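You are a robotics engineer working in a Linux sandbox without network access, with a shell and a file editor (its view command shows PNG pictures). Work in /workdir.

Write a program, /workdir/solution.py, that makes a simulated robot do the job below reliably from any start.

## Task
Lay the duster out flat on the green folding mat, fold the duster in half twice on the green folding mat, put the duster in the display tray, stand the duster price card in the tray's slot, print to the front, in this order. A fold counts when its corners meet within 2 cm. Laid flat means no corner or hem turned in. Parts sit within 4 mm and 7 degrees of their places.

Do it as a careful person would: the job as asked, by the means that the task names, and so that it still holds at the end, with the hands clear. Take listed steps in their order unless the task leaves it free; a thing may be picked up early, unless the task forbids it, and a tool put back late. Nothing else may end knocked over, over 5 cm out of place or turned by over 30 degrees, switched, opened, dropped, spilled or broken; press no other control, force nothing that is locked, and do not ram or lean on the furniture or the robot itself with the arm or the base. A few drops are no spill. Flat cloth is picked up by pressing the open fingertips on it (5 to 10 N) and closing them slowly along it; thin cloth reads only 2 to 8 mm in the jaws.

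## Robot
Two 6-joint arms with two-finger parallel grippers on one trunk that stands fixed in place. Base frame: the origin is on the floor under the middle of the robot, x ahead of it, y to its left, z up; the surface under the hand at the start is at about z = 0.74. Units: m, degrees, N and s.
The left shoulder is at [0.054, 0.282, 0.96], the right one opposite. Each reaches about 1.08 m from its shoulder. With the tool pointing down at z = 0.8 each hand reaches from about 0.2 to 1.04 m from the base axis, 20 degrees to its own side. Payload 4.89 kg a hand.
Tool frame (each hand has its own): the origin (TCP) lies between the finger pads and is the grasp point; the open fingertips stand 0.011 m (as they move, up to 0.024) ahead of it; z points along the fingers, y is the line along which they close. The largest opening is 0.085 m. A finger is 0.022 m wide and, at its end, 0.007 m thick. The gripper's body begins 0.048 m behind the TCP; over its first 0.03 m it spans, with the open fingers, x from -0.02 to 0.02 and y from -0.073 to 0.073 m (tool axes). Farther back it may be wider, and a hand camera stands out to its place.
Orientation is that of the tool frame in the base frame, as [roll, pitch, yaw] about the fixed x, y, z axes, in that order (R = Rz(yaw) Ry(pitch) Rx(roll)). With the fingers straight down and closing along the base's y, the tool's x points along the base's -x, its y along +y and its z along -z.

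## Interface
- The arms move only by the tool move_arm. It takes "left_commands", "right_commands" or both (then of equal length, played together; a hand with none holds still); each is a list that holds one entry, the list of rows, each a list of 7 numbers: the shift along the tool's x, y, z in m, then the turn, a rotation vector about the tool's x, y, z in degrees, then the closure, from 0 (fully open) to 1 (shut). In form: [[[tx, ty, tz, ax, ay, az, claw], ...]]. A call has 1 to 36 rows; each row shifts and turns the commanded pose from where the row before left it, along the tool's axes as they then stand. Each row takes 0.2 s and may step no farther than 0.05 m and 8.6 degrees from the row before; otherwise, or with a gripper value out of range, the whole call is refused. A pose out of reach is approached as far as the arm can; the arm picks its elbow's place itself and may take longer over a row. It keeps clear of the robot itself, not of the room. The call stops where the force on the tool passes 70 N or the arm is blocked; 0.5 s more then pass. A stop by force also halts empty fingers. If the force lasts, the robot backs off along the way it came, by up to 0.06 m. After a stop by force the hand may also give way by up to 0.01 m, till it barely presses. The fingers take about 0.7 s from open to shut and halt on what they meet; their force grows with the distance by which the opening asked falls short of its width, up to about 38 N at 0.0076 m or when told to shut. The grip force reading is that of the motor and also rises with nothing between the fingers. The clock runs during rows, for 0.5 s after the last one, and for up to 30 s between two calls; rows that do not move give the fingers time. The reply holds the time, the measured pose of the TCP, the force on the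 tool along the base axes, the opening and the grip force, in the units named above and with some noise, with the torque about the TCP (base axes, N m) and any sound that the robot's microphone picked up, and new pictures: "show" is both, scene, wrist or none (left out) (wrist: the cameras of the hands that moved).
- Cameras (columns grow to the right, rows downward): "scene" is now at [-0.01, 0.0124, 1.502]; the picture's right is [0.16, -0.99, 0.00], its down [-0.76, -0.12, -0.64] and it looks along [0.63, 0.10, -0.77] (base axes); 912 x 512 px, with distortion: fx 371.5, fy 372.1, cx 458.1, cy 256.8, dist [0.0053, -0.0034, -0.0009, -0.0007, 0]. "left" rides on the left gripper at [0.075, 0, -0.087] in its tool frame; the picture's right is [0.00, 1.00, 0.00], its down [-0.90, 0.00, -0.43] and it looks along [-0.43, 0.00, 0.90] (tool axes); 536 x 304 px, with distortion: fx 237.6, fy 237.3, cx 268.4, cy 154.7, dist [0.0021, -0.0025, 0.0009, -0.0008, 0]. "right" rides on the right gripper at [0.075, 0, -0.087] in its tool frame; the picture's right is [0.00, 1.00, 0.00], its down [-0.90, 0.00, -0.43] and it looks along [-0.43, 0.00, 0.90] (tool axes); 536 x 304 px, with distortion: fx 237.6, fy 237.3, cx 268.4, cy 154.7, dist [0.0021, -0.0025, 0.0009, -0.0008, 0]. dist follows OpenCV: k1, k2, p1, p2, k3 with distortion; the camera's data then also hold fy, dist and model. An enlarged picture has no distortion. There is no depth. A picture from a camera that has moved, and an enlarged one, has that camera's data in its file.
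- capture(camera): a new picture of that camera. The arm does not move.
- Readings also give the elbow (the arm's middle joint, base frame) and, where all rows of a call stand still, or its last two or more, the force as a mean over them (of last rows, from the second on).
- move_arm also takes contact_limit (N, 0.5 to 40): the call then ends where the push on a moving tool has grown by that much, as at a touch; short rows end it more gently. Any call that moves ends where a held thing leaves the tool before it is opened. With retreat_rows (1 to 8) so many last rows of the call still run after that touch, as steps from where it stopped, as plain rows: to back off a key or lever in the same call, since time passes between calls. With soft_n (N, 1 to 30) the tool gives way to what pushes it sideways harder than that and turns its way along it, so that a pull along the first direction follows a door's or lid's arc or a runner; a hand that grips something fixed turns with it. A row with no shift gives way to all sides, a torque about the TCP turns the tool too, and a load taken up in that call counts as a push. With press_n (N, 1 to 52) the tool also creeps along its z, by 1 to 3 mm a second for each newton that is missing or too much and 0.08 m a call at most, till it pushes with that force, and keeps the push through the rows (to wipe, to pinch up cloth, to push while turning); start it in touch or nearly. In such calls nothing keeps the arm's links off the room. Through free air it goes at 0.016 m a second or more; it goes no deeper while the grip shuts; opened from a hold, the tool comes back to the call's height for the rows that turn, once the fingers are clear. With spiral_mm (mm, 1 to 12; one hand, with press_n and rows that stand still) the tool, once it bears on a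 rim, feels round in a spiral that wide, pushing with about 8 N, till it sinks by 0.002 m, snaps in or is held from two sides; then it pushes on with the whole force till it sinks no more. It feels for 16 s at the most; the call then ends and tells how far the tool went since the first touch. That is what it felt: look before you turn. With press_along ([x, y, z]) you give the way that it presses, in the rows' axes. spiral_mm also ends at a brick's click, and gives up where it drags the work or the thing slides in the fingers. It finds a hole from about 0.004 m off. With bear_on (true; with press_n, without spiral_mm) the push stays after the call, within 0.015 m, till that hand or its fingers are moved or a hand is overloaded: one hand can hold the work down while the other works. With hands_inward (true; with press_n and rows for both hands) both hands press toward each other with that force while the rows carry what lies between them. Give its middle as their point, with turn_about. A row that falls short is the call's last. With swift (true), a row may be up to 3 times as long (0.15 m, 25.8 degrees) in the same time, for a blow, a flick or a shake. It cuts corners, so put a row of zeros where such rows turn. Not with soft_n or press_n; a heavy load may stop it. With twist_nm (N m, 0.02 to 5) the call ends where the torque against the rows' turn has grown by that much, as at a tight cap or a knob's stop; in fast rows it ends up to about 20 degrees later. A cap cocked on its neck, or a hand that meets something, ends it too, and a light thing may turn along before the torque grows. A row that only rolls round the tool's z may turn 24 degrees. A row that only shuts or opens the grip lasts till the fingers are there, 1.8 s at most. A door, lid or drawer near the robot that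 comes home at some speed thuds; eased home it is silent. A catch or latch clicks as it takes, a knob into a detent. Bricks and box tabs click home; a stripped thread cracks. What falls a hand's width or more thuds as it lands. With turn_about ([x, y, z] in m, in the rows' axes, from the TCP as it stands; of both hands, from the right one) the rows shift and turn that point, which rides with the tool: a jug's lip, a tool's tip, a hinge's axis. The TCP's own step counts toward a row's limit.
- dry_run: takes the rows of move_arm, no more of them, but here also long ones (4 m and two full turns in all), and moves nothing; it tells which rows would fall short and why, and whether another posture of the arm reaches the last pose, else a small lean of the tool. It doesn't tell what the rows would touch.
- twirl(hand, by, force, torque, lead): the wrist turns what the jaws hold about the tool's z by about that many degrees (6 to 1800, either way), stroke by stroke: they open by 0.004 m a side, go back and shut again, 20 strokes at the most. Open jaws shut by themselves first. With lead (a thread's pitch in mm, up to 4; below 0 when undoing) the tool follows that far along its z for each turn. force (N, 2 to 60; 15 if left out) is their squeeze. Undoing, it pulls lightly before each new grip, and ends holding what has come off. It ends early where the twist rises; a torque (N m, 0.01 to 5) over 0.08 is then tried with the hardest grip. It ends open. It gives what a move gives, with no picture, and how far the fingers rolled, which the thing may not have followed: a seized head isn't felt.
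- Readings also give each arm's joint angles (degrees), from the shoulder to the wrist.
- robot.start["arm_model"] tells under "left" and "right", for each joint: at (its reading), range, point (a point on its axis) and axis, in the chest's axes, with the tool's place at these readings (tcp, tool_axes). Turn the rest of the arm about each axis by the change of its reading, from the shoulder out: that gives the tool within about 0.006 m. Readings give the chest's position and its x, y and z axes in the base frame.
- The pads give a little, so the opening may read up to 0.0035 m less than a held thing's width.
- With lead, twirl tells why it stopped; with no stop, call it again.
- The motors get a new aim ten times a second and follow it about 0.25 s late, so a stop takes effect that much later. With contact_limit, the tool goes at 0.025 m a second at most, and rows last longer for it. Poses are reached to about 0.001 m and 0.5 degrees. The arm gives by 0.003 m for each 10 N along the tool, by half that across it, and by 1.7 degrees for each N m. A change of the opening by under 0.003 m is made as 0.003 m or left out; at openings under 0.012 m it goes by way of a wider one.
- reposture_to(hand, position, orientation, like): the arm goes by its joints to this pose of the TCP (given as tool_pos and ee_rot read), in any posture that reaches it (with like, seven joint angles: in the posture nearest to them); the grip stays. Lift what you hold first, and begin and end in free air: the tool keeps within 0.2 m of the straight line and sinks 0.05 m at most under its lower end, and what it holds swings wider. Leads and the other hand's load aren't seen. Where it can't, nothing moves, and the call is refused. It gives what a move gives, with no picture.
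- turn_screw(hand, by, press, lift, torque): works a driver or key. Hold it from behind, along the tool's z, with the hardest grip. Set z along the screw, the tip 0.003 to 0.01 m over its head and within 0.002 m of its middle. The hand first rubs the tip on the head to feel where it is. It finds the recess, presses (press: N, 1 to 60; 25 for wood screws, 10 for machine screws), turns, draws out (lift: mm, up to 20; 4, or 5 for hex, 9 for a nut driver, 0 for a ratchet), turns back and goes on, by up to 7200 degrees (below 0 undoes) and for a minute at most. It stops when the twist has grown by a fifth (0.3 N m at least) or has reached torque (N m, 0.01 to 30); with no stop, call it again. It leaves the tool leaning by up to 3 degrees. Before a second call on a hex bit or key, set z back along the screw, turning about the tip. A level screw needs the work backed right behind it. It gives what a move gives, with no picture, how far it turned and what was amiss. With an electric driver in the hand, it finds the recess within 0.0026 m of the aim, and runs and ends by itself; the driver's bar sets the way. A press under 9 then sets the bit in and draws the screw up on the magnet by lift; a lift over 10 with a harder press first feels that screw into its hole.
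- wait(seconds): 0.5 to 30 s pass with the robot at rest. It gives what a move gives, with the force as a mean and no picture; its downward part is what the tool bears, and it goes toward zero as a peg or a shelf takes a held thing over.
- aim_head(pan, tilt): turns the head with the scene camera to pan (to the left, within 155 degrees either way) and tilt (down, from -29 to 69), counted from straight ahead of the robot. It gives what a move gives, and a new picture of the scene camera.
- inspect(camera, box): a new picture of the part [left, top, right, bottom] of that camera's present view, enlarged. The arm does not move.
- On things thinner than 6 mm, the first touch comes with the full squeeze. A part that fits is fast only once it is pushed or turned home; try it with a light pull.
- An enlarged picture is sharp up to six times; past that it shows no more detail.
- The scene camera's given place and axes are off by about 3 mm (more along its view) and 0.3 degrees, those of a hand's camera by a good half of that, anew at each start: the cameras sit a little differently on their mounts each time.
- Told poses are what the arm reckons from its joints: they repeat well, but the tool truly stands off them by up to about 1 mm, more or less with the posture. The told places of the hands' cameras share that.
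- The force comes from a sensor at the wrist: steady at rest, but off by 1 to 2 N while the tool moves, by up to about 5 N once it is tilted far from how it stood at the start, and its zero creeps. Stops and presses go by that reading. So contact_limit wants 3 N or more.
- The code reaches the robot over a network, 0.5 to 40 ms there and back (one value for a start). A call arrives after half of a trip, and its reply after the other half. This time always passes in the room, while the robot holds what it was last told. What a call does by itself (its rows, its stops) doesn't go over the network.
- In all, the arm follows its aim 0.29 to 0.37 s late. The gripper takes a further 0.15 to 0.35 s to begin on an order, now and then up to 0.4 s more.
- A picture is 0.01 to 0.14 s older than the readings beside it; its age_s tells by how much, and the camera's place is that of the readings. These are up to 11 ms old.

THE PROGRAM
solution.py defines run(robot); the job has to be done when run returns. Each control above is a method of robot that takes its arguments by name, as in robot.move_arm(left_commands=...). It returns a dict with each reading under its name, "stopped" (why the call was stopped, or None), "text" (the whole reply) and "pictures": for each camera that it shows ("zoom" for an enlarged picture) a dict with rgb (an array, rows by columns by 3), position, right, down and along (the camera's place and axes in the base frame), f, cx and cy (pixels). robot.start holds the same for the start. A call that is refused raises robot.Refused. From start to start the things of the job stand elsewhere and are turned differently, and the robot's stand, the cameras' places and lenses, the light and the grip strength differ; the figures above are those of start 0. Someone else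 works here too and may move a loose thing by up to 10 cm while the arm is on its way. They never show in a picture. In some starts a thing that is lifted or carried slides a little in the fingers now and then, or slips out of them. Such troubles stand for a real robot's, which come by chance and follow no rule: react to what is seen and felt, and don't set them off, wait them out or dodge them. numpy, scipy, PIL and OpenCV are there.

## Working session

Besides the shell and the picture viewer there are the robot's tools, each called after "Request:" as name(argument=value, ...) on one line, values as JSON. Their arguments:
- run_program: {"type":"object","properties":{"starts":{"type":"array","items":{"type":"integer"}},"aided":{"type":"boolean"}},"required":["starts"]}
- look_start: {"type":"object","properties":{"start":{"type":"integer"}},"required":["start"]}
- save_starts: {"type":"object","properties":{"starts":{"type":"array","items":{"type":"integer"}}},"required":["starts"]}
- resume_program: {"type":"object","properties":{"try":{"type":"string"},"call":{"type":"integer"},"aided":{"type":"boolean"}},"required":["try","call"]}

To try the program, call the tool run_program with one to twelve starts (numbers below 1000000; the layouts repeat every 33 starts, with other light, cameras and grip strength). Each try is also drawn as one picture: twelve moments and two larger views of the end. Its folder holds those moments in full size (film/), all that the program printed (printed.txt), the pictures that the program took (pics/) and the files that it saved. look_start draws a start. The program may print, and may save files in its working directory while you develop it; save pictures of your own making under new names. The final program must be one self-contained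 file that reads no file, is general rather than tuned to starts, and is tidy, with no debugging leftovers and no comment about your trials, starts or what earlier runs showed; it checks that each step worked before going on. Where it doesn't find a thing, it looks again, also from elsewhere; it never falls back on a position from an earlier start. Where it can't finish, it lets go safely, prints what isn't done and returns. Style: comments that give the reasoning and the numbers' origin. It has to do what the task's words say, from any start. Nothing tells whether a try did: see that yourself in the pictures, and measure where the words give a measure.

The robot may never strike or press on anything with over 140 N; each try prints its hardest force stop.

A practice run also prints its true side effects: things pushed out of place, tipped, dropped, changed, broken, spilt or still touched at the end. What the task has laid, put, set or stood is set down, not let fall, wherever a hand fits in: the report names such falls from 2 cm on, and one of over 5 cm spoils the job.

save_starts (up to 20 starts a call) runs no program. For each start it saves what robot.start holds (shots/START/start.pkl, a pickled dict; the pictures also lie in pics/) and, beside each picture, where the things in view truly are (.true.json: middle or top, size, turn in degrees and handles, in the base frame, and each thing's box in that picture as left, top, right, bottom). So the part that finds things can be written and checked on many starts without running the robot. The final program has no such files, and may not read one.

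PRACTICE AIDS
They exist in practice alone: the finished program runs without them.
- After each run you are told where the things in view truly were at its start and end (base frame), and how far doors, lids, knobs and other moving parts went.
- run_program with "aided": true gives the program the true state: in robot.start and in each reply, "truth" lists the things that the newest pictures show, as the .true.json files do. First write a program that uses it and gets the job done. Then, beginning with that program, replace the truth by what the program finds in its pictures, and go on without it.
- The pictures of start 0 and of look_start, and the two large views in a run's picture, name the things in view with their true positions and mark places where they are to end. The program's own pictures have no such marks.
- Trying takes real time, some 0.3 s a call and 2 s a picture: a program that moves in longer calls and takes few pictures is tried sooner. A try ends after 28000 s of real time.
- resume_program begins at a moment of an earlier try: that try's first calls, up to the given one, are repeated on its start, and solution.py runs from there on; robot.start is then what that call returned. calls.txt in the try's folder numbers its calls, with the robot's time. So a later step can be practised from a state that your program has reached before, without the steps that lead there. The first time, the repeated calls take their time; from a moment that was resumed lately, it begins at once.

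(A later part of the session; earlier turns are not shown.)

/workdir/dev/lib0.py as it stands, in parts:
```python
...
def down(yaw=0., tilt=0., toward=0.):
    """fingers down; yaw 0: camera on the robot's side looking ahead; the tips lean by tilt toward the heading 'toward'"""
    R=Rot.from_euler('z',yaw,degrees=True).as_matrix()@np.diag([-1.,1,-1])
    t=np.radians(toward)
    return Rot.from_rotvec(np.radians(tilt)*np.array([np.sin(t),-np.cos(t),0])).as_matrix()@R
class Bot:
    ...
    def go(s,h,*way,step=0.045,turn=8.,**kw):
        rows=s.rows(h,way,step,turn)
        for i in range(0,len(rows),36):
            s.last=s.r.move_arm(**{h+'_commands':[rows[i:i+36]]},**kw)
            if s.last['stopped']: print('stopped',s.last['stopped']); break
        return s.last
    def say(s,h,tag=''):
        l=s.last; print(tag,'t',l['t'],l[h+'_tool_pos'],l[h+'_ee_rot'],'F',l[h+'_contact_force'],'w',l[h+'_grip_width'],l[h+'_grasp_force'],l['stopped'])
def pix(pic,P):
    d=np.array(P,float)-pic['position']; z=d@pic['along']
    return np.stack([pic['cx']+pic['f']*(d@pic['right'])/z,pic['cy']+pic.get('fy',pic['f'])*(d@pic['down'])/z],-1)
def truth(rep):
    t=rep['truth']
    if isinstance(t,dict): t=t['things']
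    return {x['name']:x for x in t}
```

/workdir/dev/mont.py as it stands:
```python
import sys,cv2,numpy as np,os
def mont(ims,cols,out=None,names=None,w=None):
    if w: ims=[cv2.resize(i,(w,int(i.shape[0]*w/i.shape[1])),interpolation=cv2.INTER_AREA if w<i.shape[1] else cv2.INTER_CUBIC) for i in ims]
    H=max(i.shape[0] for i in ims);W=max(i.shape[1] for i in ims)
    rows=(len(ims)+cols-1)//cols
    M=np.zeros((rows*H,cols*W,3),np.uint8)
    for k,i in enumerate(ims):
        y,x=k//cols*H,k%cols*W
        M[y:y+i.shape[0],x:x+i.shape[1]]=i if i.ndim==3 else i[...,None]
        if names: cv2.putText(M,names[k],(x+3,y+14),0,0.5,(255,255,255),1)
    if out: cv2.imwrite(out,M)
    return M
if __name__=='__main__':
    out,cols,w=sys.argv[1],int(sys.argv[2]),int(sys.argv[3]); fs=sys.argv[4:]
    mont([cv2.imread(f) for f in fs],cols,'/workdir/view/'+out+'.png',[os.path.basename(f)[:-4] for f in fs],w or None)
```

View /workdir/view/a.png

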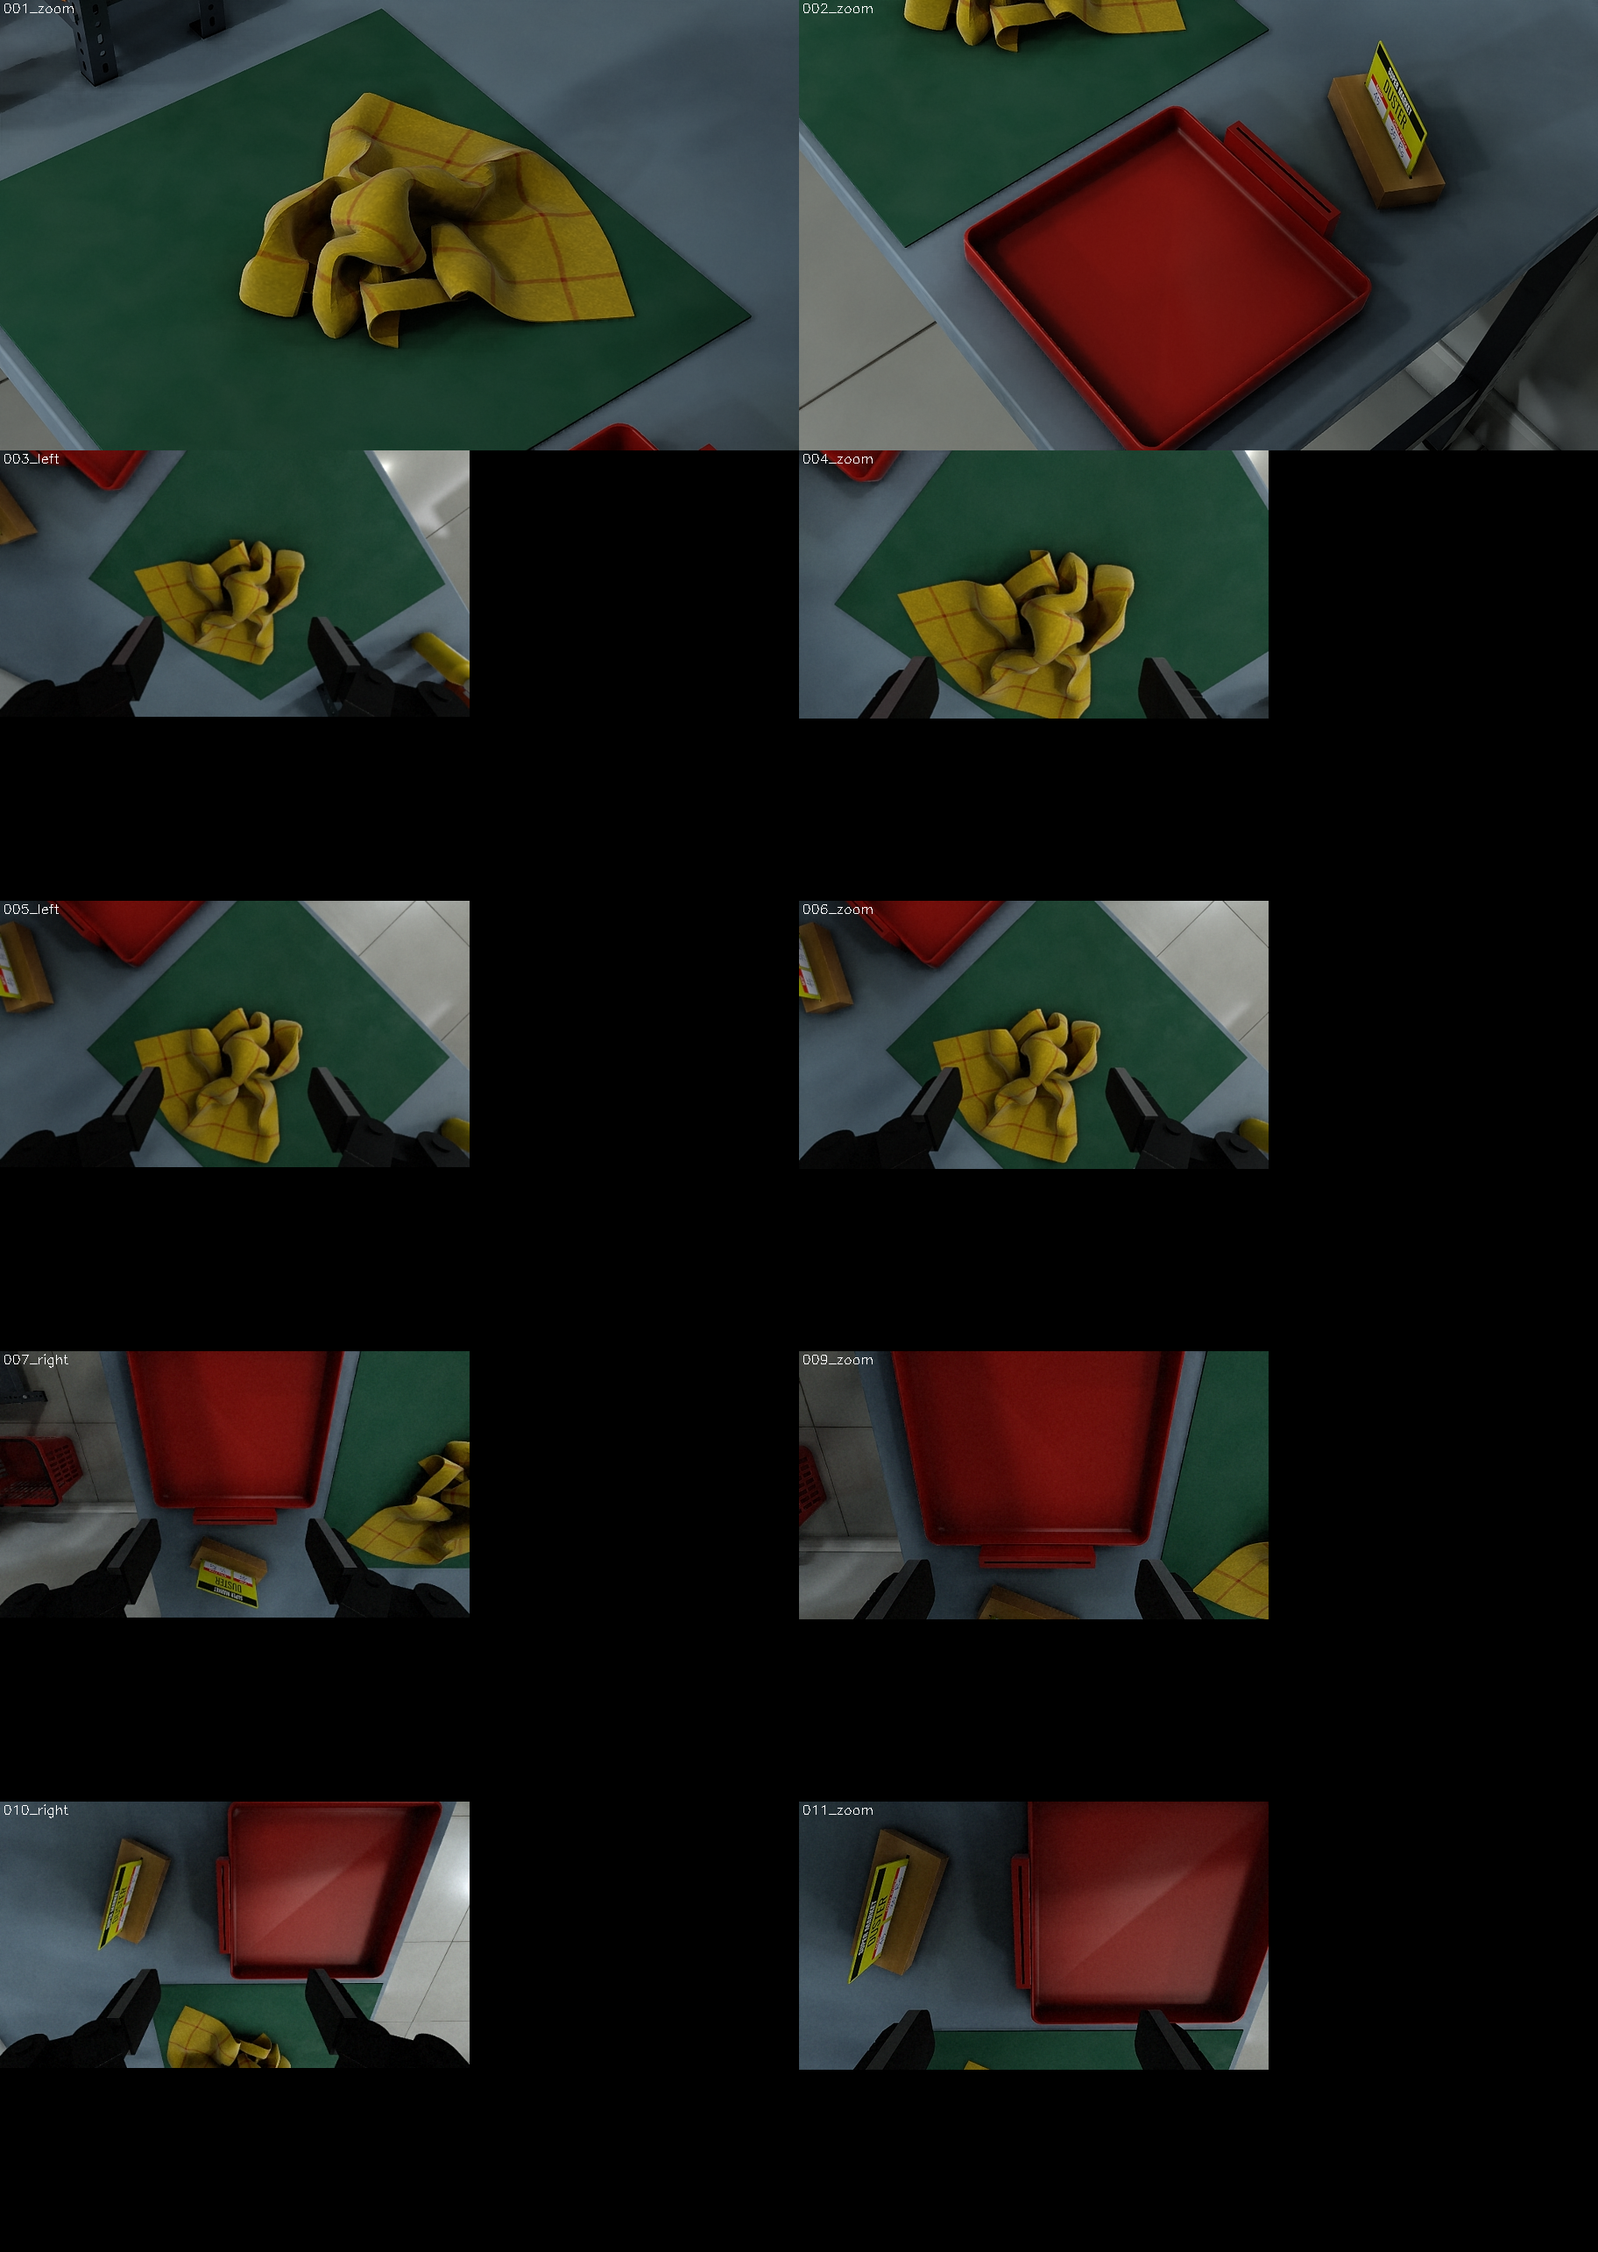

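View /workdir/runs/005_start1/film.png

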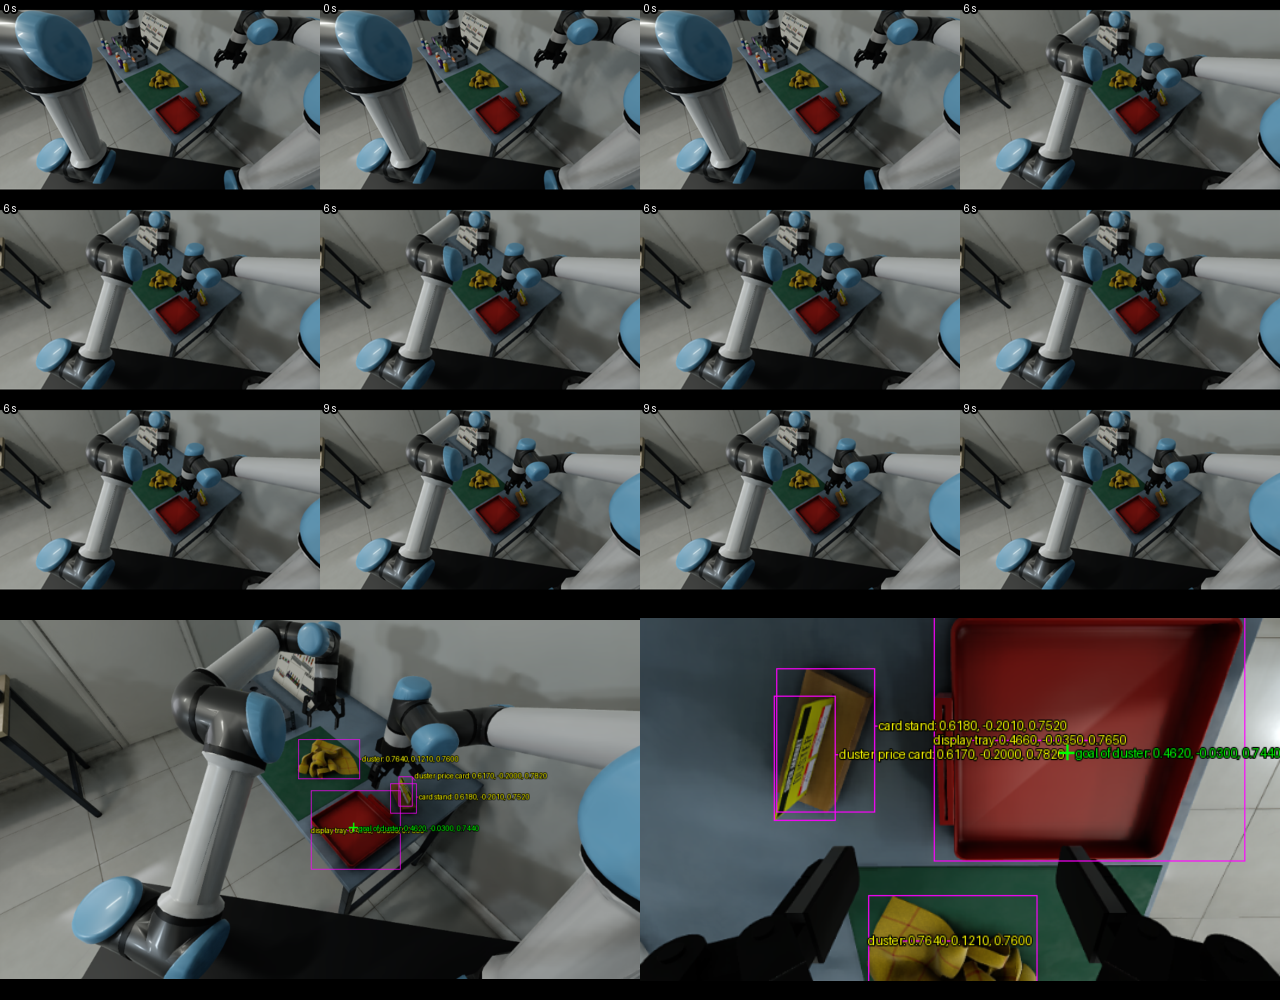

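```bash
cd /workdir; cat >> dev/lib0.py <<'E'
np.set_printoptions(precision=3,suppress=True,linewidth=200)
class Dev(Bot):
    def __init__(s,robot,T=None):
        Bot.__init__(s,robot); s.scene=robot.start['pictures'].get('scene') if robot.start.get('pictures') else None
        if s.scene is None: s.scene=robot.capture(camera='scene')['pictures']['scene']
        for h in s.claw: s.claw[h]=float(np.clip(1-s.last[h+'_grip_width']/0.085,0,1)) if s.last[h+'_grip_width']>0.012 else 1.
        T=T or truth(robot.start); s.T=T
        m=T['green folding mat']; s.yaw=m['yaw']; s.M=Rot.from_euler('z',m['yaw'],degrees=True).as_matrix(); s.o=np.array(m['top'])
    def W(s,u,v,z=0.): return s.o+s.M@np.array([u,v,z])
    def U(s,p): return (np.array(p)-s.o)@s.M
    def snap(s,p=None,size=0.7,tag=''):
        p=s.o if p is None else np.array(p)
        u,v=pix(s.scene,p); a=s.scene['f']*size/2/((p-s.scene['position'])@s.scene['along'])
        z=s.r.inspect(camera='scene',box=[int(u-a),int(v-a*0.56),int(u+a),int(v+a*0.56)])
        if 'truth' in z:
            T=truth(z)
            if 'duster' in T:
                d=T['duster']; s.oc=np.array(d['own_corners']); o=s.U(s.oc)
                print(tag,'open',d['lies_open'],'top',round(d['top_z']-0.742,3),*o,np.linalg.norm(o-np.roll(o,1,0),axis=1))
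        return z['pictures']['zoom']
    def pinch(s,h,p,R,opening=0.04,force=7,n=10,z0=0.742):
        c=1-opening/0.085
        s.go(h,([p[0],p[1],z0+0.10],R,c),([p[0],p[1],z0+0.035],R))
        s.go(h,([p[0],p[1],z0+0.0],R),contact_limit=4,step=0.005); s.say(h,'touch')
        s.go(h,(None,None,c,2),(None,None,1,n),(None,None,1,3),press_n=force); s.say(h,'pinched')
E
cat > dev/e2.py <<'E'
import time
def run(robot):
    b=Dev(robot); t=time.time()
    b.snap()
    c=b.oc[2]; inn=b.U(c)+[-0.02,-0.012,0]
    p=b.W(*inn)
    b.go('right',([0.45,-0.45,1.05],down(0)))
    R=down(-10)
    b.pinch('left',p,R)
    b.snap(p,0.35)
    b.go('left',([p[0],p[1],0.80],R),step=0.02,show='wrist'); b.say('left')
    b.snap(p,0.5)
    q=b.W(0.0,0.0,0.48)
    b.go('left',(q,R),(None,None,None,5),step=0.03,show='both'); b.say('left')
    b.snap(q-[0,0,0.2],1.0)
    b.go('left',(b.W(-0.12,-0.14,0.44),R),(b.W(-0.10,-0.12,0.36),R),(b.W(0.0,0.0,0.2),R),step=0.02); b.say('left')
    b.snap(q-[0,0,0.38],0.9)
    b.go('left',(b.W(0.12,0.12,0.05),R),(b.W(0.15,0.15,0.03),R),step=0.02); b.say('left')
    b.snap()
    b.go('left',(None,None,0.5,3),(b.W(0.15,0.15,0.15),R),(b.W(-0.1,-0.3,0.3),R)); b.say('left')
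    b.snap()
    print('real',time.time()-t)
E
cat dev/lib0.py dev/e2.py > solution.py
```

```text
(no output)
```

Request:
run_program(starts=[1], aided=true)

```text
start 1: the program ran to its end; ended at 32 s after 16 calls; force stops 0; side effects: none; picture: runs/006_start1/film.png
truly, at the start (base frame, m): duster middle [0.764, 0.121, 0.76], its own corners [[0.751, 0.203, 0.743], [0.676, 0.111, 0.743], [0.725, -0.034, 0.743], [0.89, 0.171, 0.743]], 40% lying open; green folding mat top [0.741, 0.171, 0.742], turned -135.0 degrees; tray top [0.462, -0.03, 0.744], turned -135.0 degrees; duster price card middle [0.617, -0.2, 0.782], turned -162.0 degrees; card stand middle [0.618, -0.201, 0.752], turned -162.0 degrees; travel bottle middle [0.858, 0.457, 0.793], turned -163.0 degrees; display tray middle [0.466, -0.035, 0.765], turned -135.0 degrees; price ticket middle [0.946, 0.412, 0.808], turned -135.0 degrees; travel bottle middle [0.9, 0.521, 0.793], turned -150.0 degrees
truly, at the end (base frame, m): duster middle [0.763, 0.121, 0.76], its own corners [[0.752, 0.203, 0.743], [0.676, 0.111, 0.743], [0.727, -0.031, 0.743], [0.89, 0.171, 0.743]], 40% lying open; green folding mat top [0.741, 0.171, 0.742], turned -135.0 degrees; tray top [0.462, -0.03, 0.744], turned -135.0 degrees; duster price card middle [0.617, -0.2, 0.782], turned -162.0 degrees; travel bottle middle [0.858, 0.457, 0.793], turned -163.0 degrees; travel bottle middle [0.9, 0.521, 0.793], turned -150.0 degrees; price ticket middle [0.946, 0.412, 0.808], turned -135.0 degrees; card stand middle [0.618, -0.201, 0.752], turned -162.0 degrees
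 open 0.4 top 0.067 [-0.03  -0.016  0.001] [ 0.088 -0.004  0.001] [0.156 0.134 0.001] [-0.105  0.105  0.001] [0.143 0.119 0.153 0.263]
stopped stopped in row 5 (left hand): the force on the tool changed by as much as was asked; the commanded pose now lies on the row's line, as far along as the tool got
touch t 6.2 [0.7305, -0.0113, 0.7662] [180.0, 0.2, 170.0] F [0.1, 0.5, 1.7] w 0.0408 0.5 stopped in row 5 (left hand): the force on the tool changed by as much as was asked; the commanded pose now lies on the row's line, as far along as the tool got
pinched t 10.8 [0.7317, -0.0115, 0.7674] [179.9, 0.0, 170.1] F [0.0, 2.4, 7.8] w 0.0 28.9 None
 open 0.4 top 0.066 [-0.03  -0.015  0.001] [ 0.088 -0.004  0.001] [0.148 0.129 0.001] [-0.105  0.105  0.001] [0.142 0.119 0.146 0.254]
stopped stopped in row 2 (left hand): the held thing left the tool; the commanded pose is now the measured one
 t 11.8 [0.7292, -0.0116, 0.7952] [179.9, 0.0, 170.1] F [0.8, 0.2, -0.3] w 0.0 28.5 stopped in row 2 (left hand): the held thing left the tool; the commanded pose is now the measured one
 open 0.4 top 0.066 [-0.03  -0.015  0.001] [ 0.088 -0.004  0.001] [0.153 0.133 0.001] [-0.105  0.105  0.001] [0.142 0.119 0.151 0.26 ]
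 t 16.8 [0.7411, 0.1712, 1.2225] [179.9, 0.0, 170.1] F [0.0, -0.5, -1.5] w 0.0 28.0 None
 open 0.4 top 0.066 [-0.03  -0.015  0.001] [ 0.088 -0.004  0.001] [0.153 0.133 0.001] [-0.105  0.105  0.001] [0.142 0.119 0.151 0.26 ]
 t 23.0 [0.7408, 0.1693, 0.9427] [-180.0, -0.1, 170.1] F [0.2, 0.9, -0.4] w 0.0 28.3 None
 open 0.4 top 0.066 [-0.03  -0.015  0.001] [ 0.088 -0.004  0.001] [0.153 0.133 0.001] [-0.105  0.105  0.001] [0.142 0.119 0.151 0.26 ]
 t 26.8 [0.7398, -0.0415, 0.7713] [-180.0, -0.1, 170.1] F [0.3, 0.3, 0.2] w 0.0 27.7 None
 open 0.4 top 0.066 [-0.03  -0.015  0.001] [ 0.088 -0.004  0.001] [0.153 0.133 0.001] [-0.105  0.105  0.001] [0.142 0.119 0.151 0.26 ]
 t 32.0 [0.6009, 0.4558, 1.0399] [-179.8, 0.2, 169.6] F [-0.3, 0.5, -0.3] w 0.0427 0.1 None
 open 0.4 top 0.066 [-0.03  -0.015  0.001] [ 0.088 -0.004  0.001] [0.153 0.133 0.001] [-0.105  0.105  0.001] [0.142 0.119 0.151 0.26 ]
real 82.51949524879456
```

```bash
cd /workdir; d=$(ls -d runs/* | tail -1); python3 dev/mont.py a 3 600 $(ls $d/pics/*.png | grep -v /000_)
```

```text
(no output)
```

View /workdir/view/a.png

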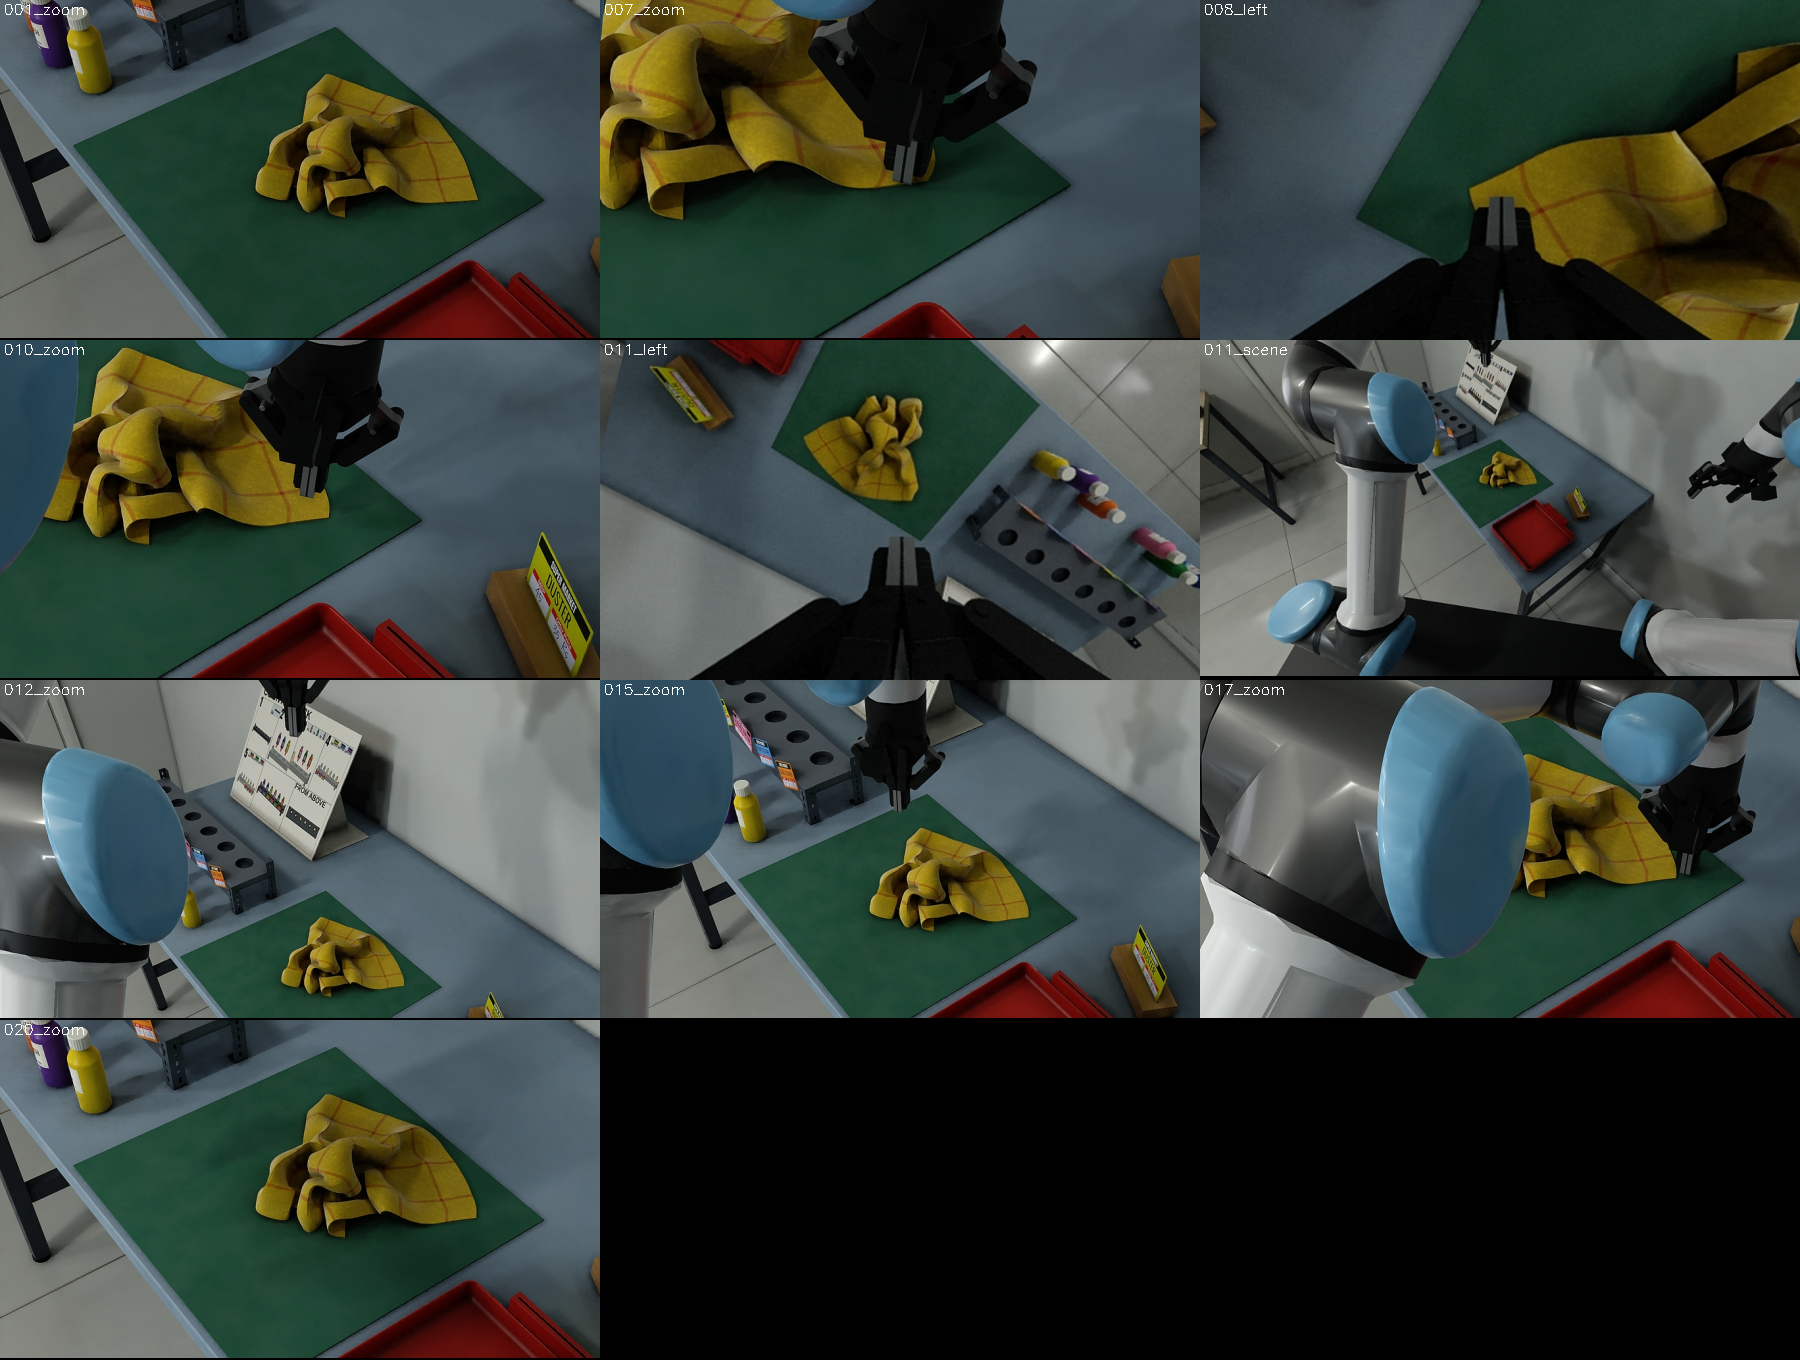

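```bash
cd /workdir; cat > dev/e3.py <<'E'
import time
def run(robot):
    b=Dev(robot); t=time.time()
    b.go('right',([0.45,-0.45,1.05],down(0)))
    b.snap()
    for (d,yaw,op,F,n) in [(0.055,-20,0.06,8,12),(0.055,70,0.06,8,12),(0.04,-20,0.04,8,12),(0.03,-20,0.085,8,16),(0.04,70,0.04,8,12),(0.055,-20,0.03,8,12)]:
        c=b.oc[2]; a=np.radians(70)
        p=c+d*np.array([np.cos(a),np.sin(a),0])
        R=down(yaw)
        print('---',d,yaw,op,F,n)
        b.pinch('left',p,R,op,F,n)
        b.go('left',([p[0],p[1],0.80],R),step=0.01,show='wrist'); b.say('left')
        b.snap(p,0.35)
        b.go('left',([p[0],p[1],0.772],R),(None,None,0.3,4),([p[0],p[1],0.85],R))
        b.snap(p,0.35)
    print('real',time.time()-t)
E
cat dev/lib0.py dev/e3.py > solution.py; sed -i "s/print('stopped',s.last\['stopped'\]); break/break/; s/l\['stopped'\])/(l['stopped'] or '')[:70])/" dev/lib0.py solution.py
```

```text
(no output)
```

Request:
run_program(starts=[1], aided=true)

```text
start 1: the program ran to its end; ended at 106 s after 44 calls; force stops 0; side effects: none; picture: runs/007_start1/film.png
truly, at the start (base frame, m): duster middle [0.764, 0.121, 0.76], its own corners [[0.751, 0.203, 0.743], [0.676, 0.111, 0.743], [0.725, -0.034, 0.743], [0.89, 0.171, 0.743]], 40% lying open; green folding mat top [0.741, 0.171, 0.742], turned -135.0 degrees; tray top [0.462, -0.03, 0.744], turned -135.0 degrees; duster price card middle [0.617, -0.2, 0.782], turned -162.0 degrees; card stand middle [0.618, -0.201, 0.752], turned -162.0 degrees; travel bottle middle [0.858, 0.457, 0.793], turned -163.0 degrees; display tray middle [0.466, -0.035, 0.765], turned -135.0 degrees; price ticket middle [0.946, 0.412, 0.808], turned -135.0 degrees; travel bottle middle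 [0.9, 0.521, 0.793], turned -150.0 degrees
truly, at the end (base frame, m): duster middle [0.758, 0.117, 0.758], its own corners [[0.752, 0.204, 0.743], [0.679, 0.119, 0.743], [0.731, 0.007, 0.743], [0.903, 0.161, 0.743]], 36% lying open; green folding mat top [0.741, 0.171, 0.742], turned -135.0 degrees; tray top [0.462, -0.03, 0.744], turned -135.0 degrees; duster price card middle [0.617, -0.2, 0.782], turned -162.0 degrees; card stand middle [0.618, -0.201, 0.752], turned -162.0 degrees; display tray middle [0.466, -0.035, 0.765], turned -135.0 degrees
 on the tool changed by as much
pinched t 48.5 [0.7518, 0.0207, 0.7681] [-179.7, 0.2, 160.0] F [-1.6, -3.7, 9.4] w 0.0024 21.7 
 t 50.0 [0.7513, 0.0244, 0.7954] [179.9, -0.1, 160.0] F [-0.6, 0.9, -0.5] w 0.0024 21.4 
 open 0.35 top 0.065 [-0.03  -0.015  0.001] [ 0.085 -0.004  0.001] [0.104 0.144 0.01 ] [-0.105  0.105  0.001] [0.142 0.116 0.149 0.213]
 open 0.35 top 0.065 [-0.03  -0.015  0.001] [ 0.085 -0.004  0.001] [0.108 0.145 0.001] [-0.105  0.105  0.001] [0.142 0.116 0.151 0.217]
--- 0.03 -20 0.085 8 16
touch t 56.5 [0.7773, 0.0199, 0.7554] [179.6, 0.0, 160.1] F [-0.1, 0.1, 1.1] w 0.0852 0.1 stopped in row 7 (left hand): the force on the tool changed by as much
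pinched t 67.2 [0.7777, 0.0203, 0.7685] [179.7, 0.0, 159.9] F [0.4, 1.0, 7.7] w 0.0065 4.8 
 t 68.8 [0.7771, 0.0207, 0.7952] [-179.8, 0.2, 159.9] F [0.7, -0.1, -0.5] w 0.0024 34.9 
 open 0.34 top 0.061 [-0.031 -0.016  0.001] [ 0.085 -0.004  0.001] [0.088 0.12  0.025] [-0.105  0.109  0.001] [0.145 0.117 0.127 0.194]
 open 0.35 top 0.059 [-0.031 -0.016  0.001] [ 0.085 -0.004  0.001] [0.111 0.131 0.001] [-0.105  0.109  0.001] [0.145 0.117 0.138 0.217]
--- 0.04 70 0.04 8 12
touch t 77.0 [0.7689, 0.0368, 0.7669] [179.8, -0.1, -110.2] F [0.0, 0.5, 1.7] w 0.0401 0.1 stopped in row 5 (left hand): the force on the tool changed by as much
pinched t 86.6 [0.7694, 0.0375, 0.7686] [180.0, 0.3, -110.2] F [0.1, 0.4, 6.3] w 0.0019 10.4 
 t 88.1 [0.7684, 0.0374, 0.7962] [-179.8, -0.2, -109.7] F [-0.2, -0.3, -1.1] w 0.0019 9.0 
 open 0.36 top 0.066 [-0.031 -0.016  0.001] [ 0.084 -0.004  0.001] [0.149 0.117 0.001] [-0.105  0.109  0.001] [0.145 0.116 0.137 0.254]
 open 0.36 top 0.055 [-0.031 -0.016  0.001] [ 0.082 -0.006  0.001] [0.123 0.112 0.001] [-0.108  0.12   0.001] [0.156 0.114 0.124 0.231]
--- 0.055 -20 0.03 8 12
touch t 96.1 [0.7517, 0.0563, 0.7723] [179.9, 0.0, 159.9] F [-0.5, 0.5, -0.8] w 0.03 0.0 stopped in row 4 (left hand): the force on the tool changed by as much
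pinched t 101.4 [0.752, 0.0572, 0.7685] [-179.8, 0.1, 160.1] F [-0.4, 0.4, 1.7] w 0.0031 1.8 stopped in row 13 (left hand): the held thing left the tool; the comma
 t 102.9 [0.7517, 0.0566, 0.7994] [-179.8, 0.1, 160.1] F [0.0, 0.4, -1.4] w 0.0019 34.8 
 open 0.35 top 0.056 [-0.031 -0.016  0.001] [ 0.081 -0.006  0.001] [0.123 0.109 0.001] [-0.107  0.122  0.001] [0.157 0.113 0.123 0.231]
 open 0.36 top 0.055 [-0.031 -0.016  0.001] [ 0.081 -0.007  0.001] [0.123 0.109 0.001] [-0.107  0.122  0.001] [0.157 0.112 0.123 0.231]
real 469.6561756134033
```

```bash
cd /workdir; d=$(ls -d runs/* | tail -1); python3 dev/mont.py a 3 500 $(ls $d/pics/*.png | grep -v /00[0-2]_)
```

```text
(no output)
```

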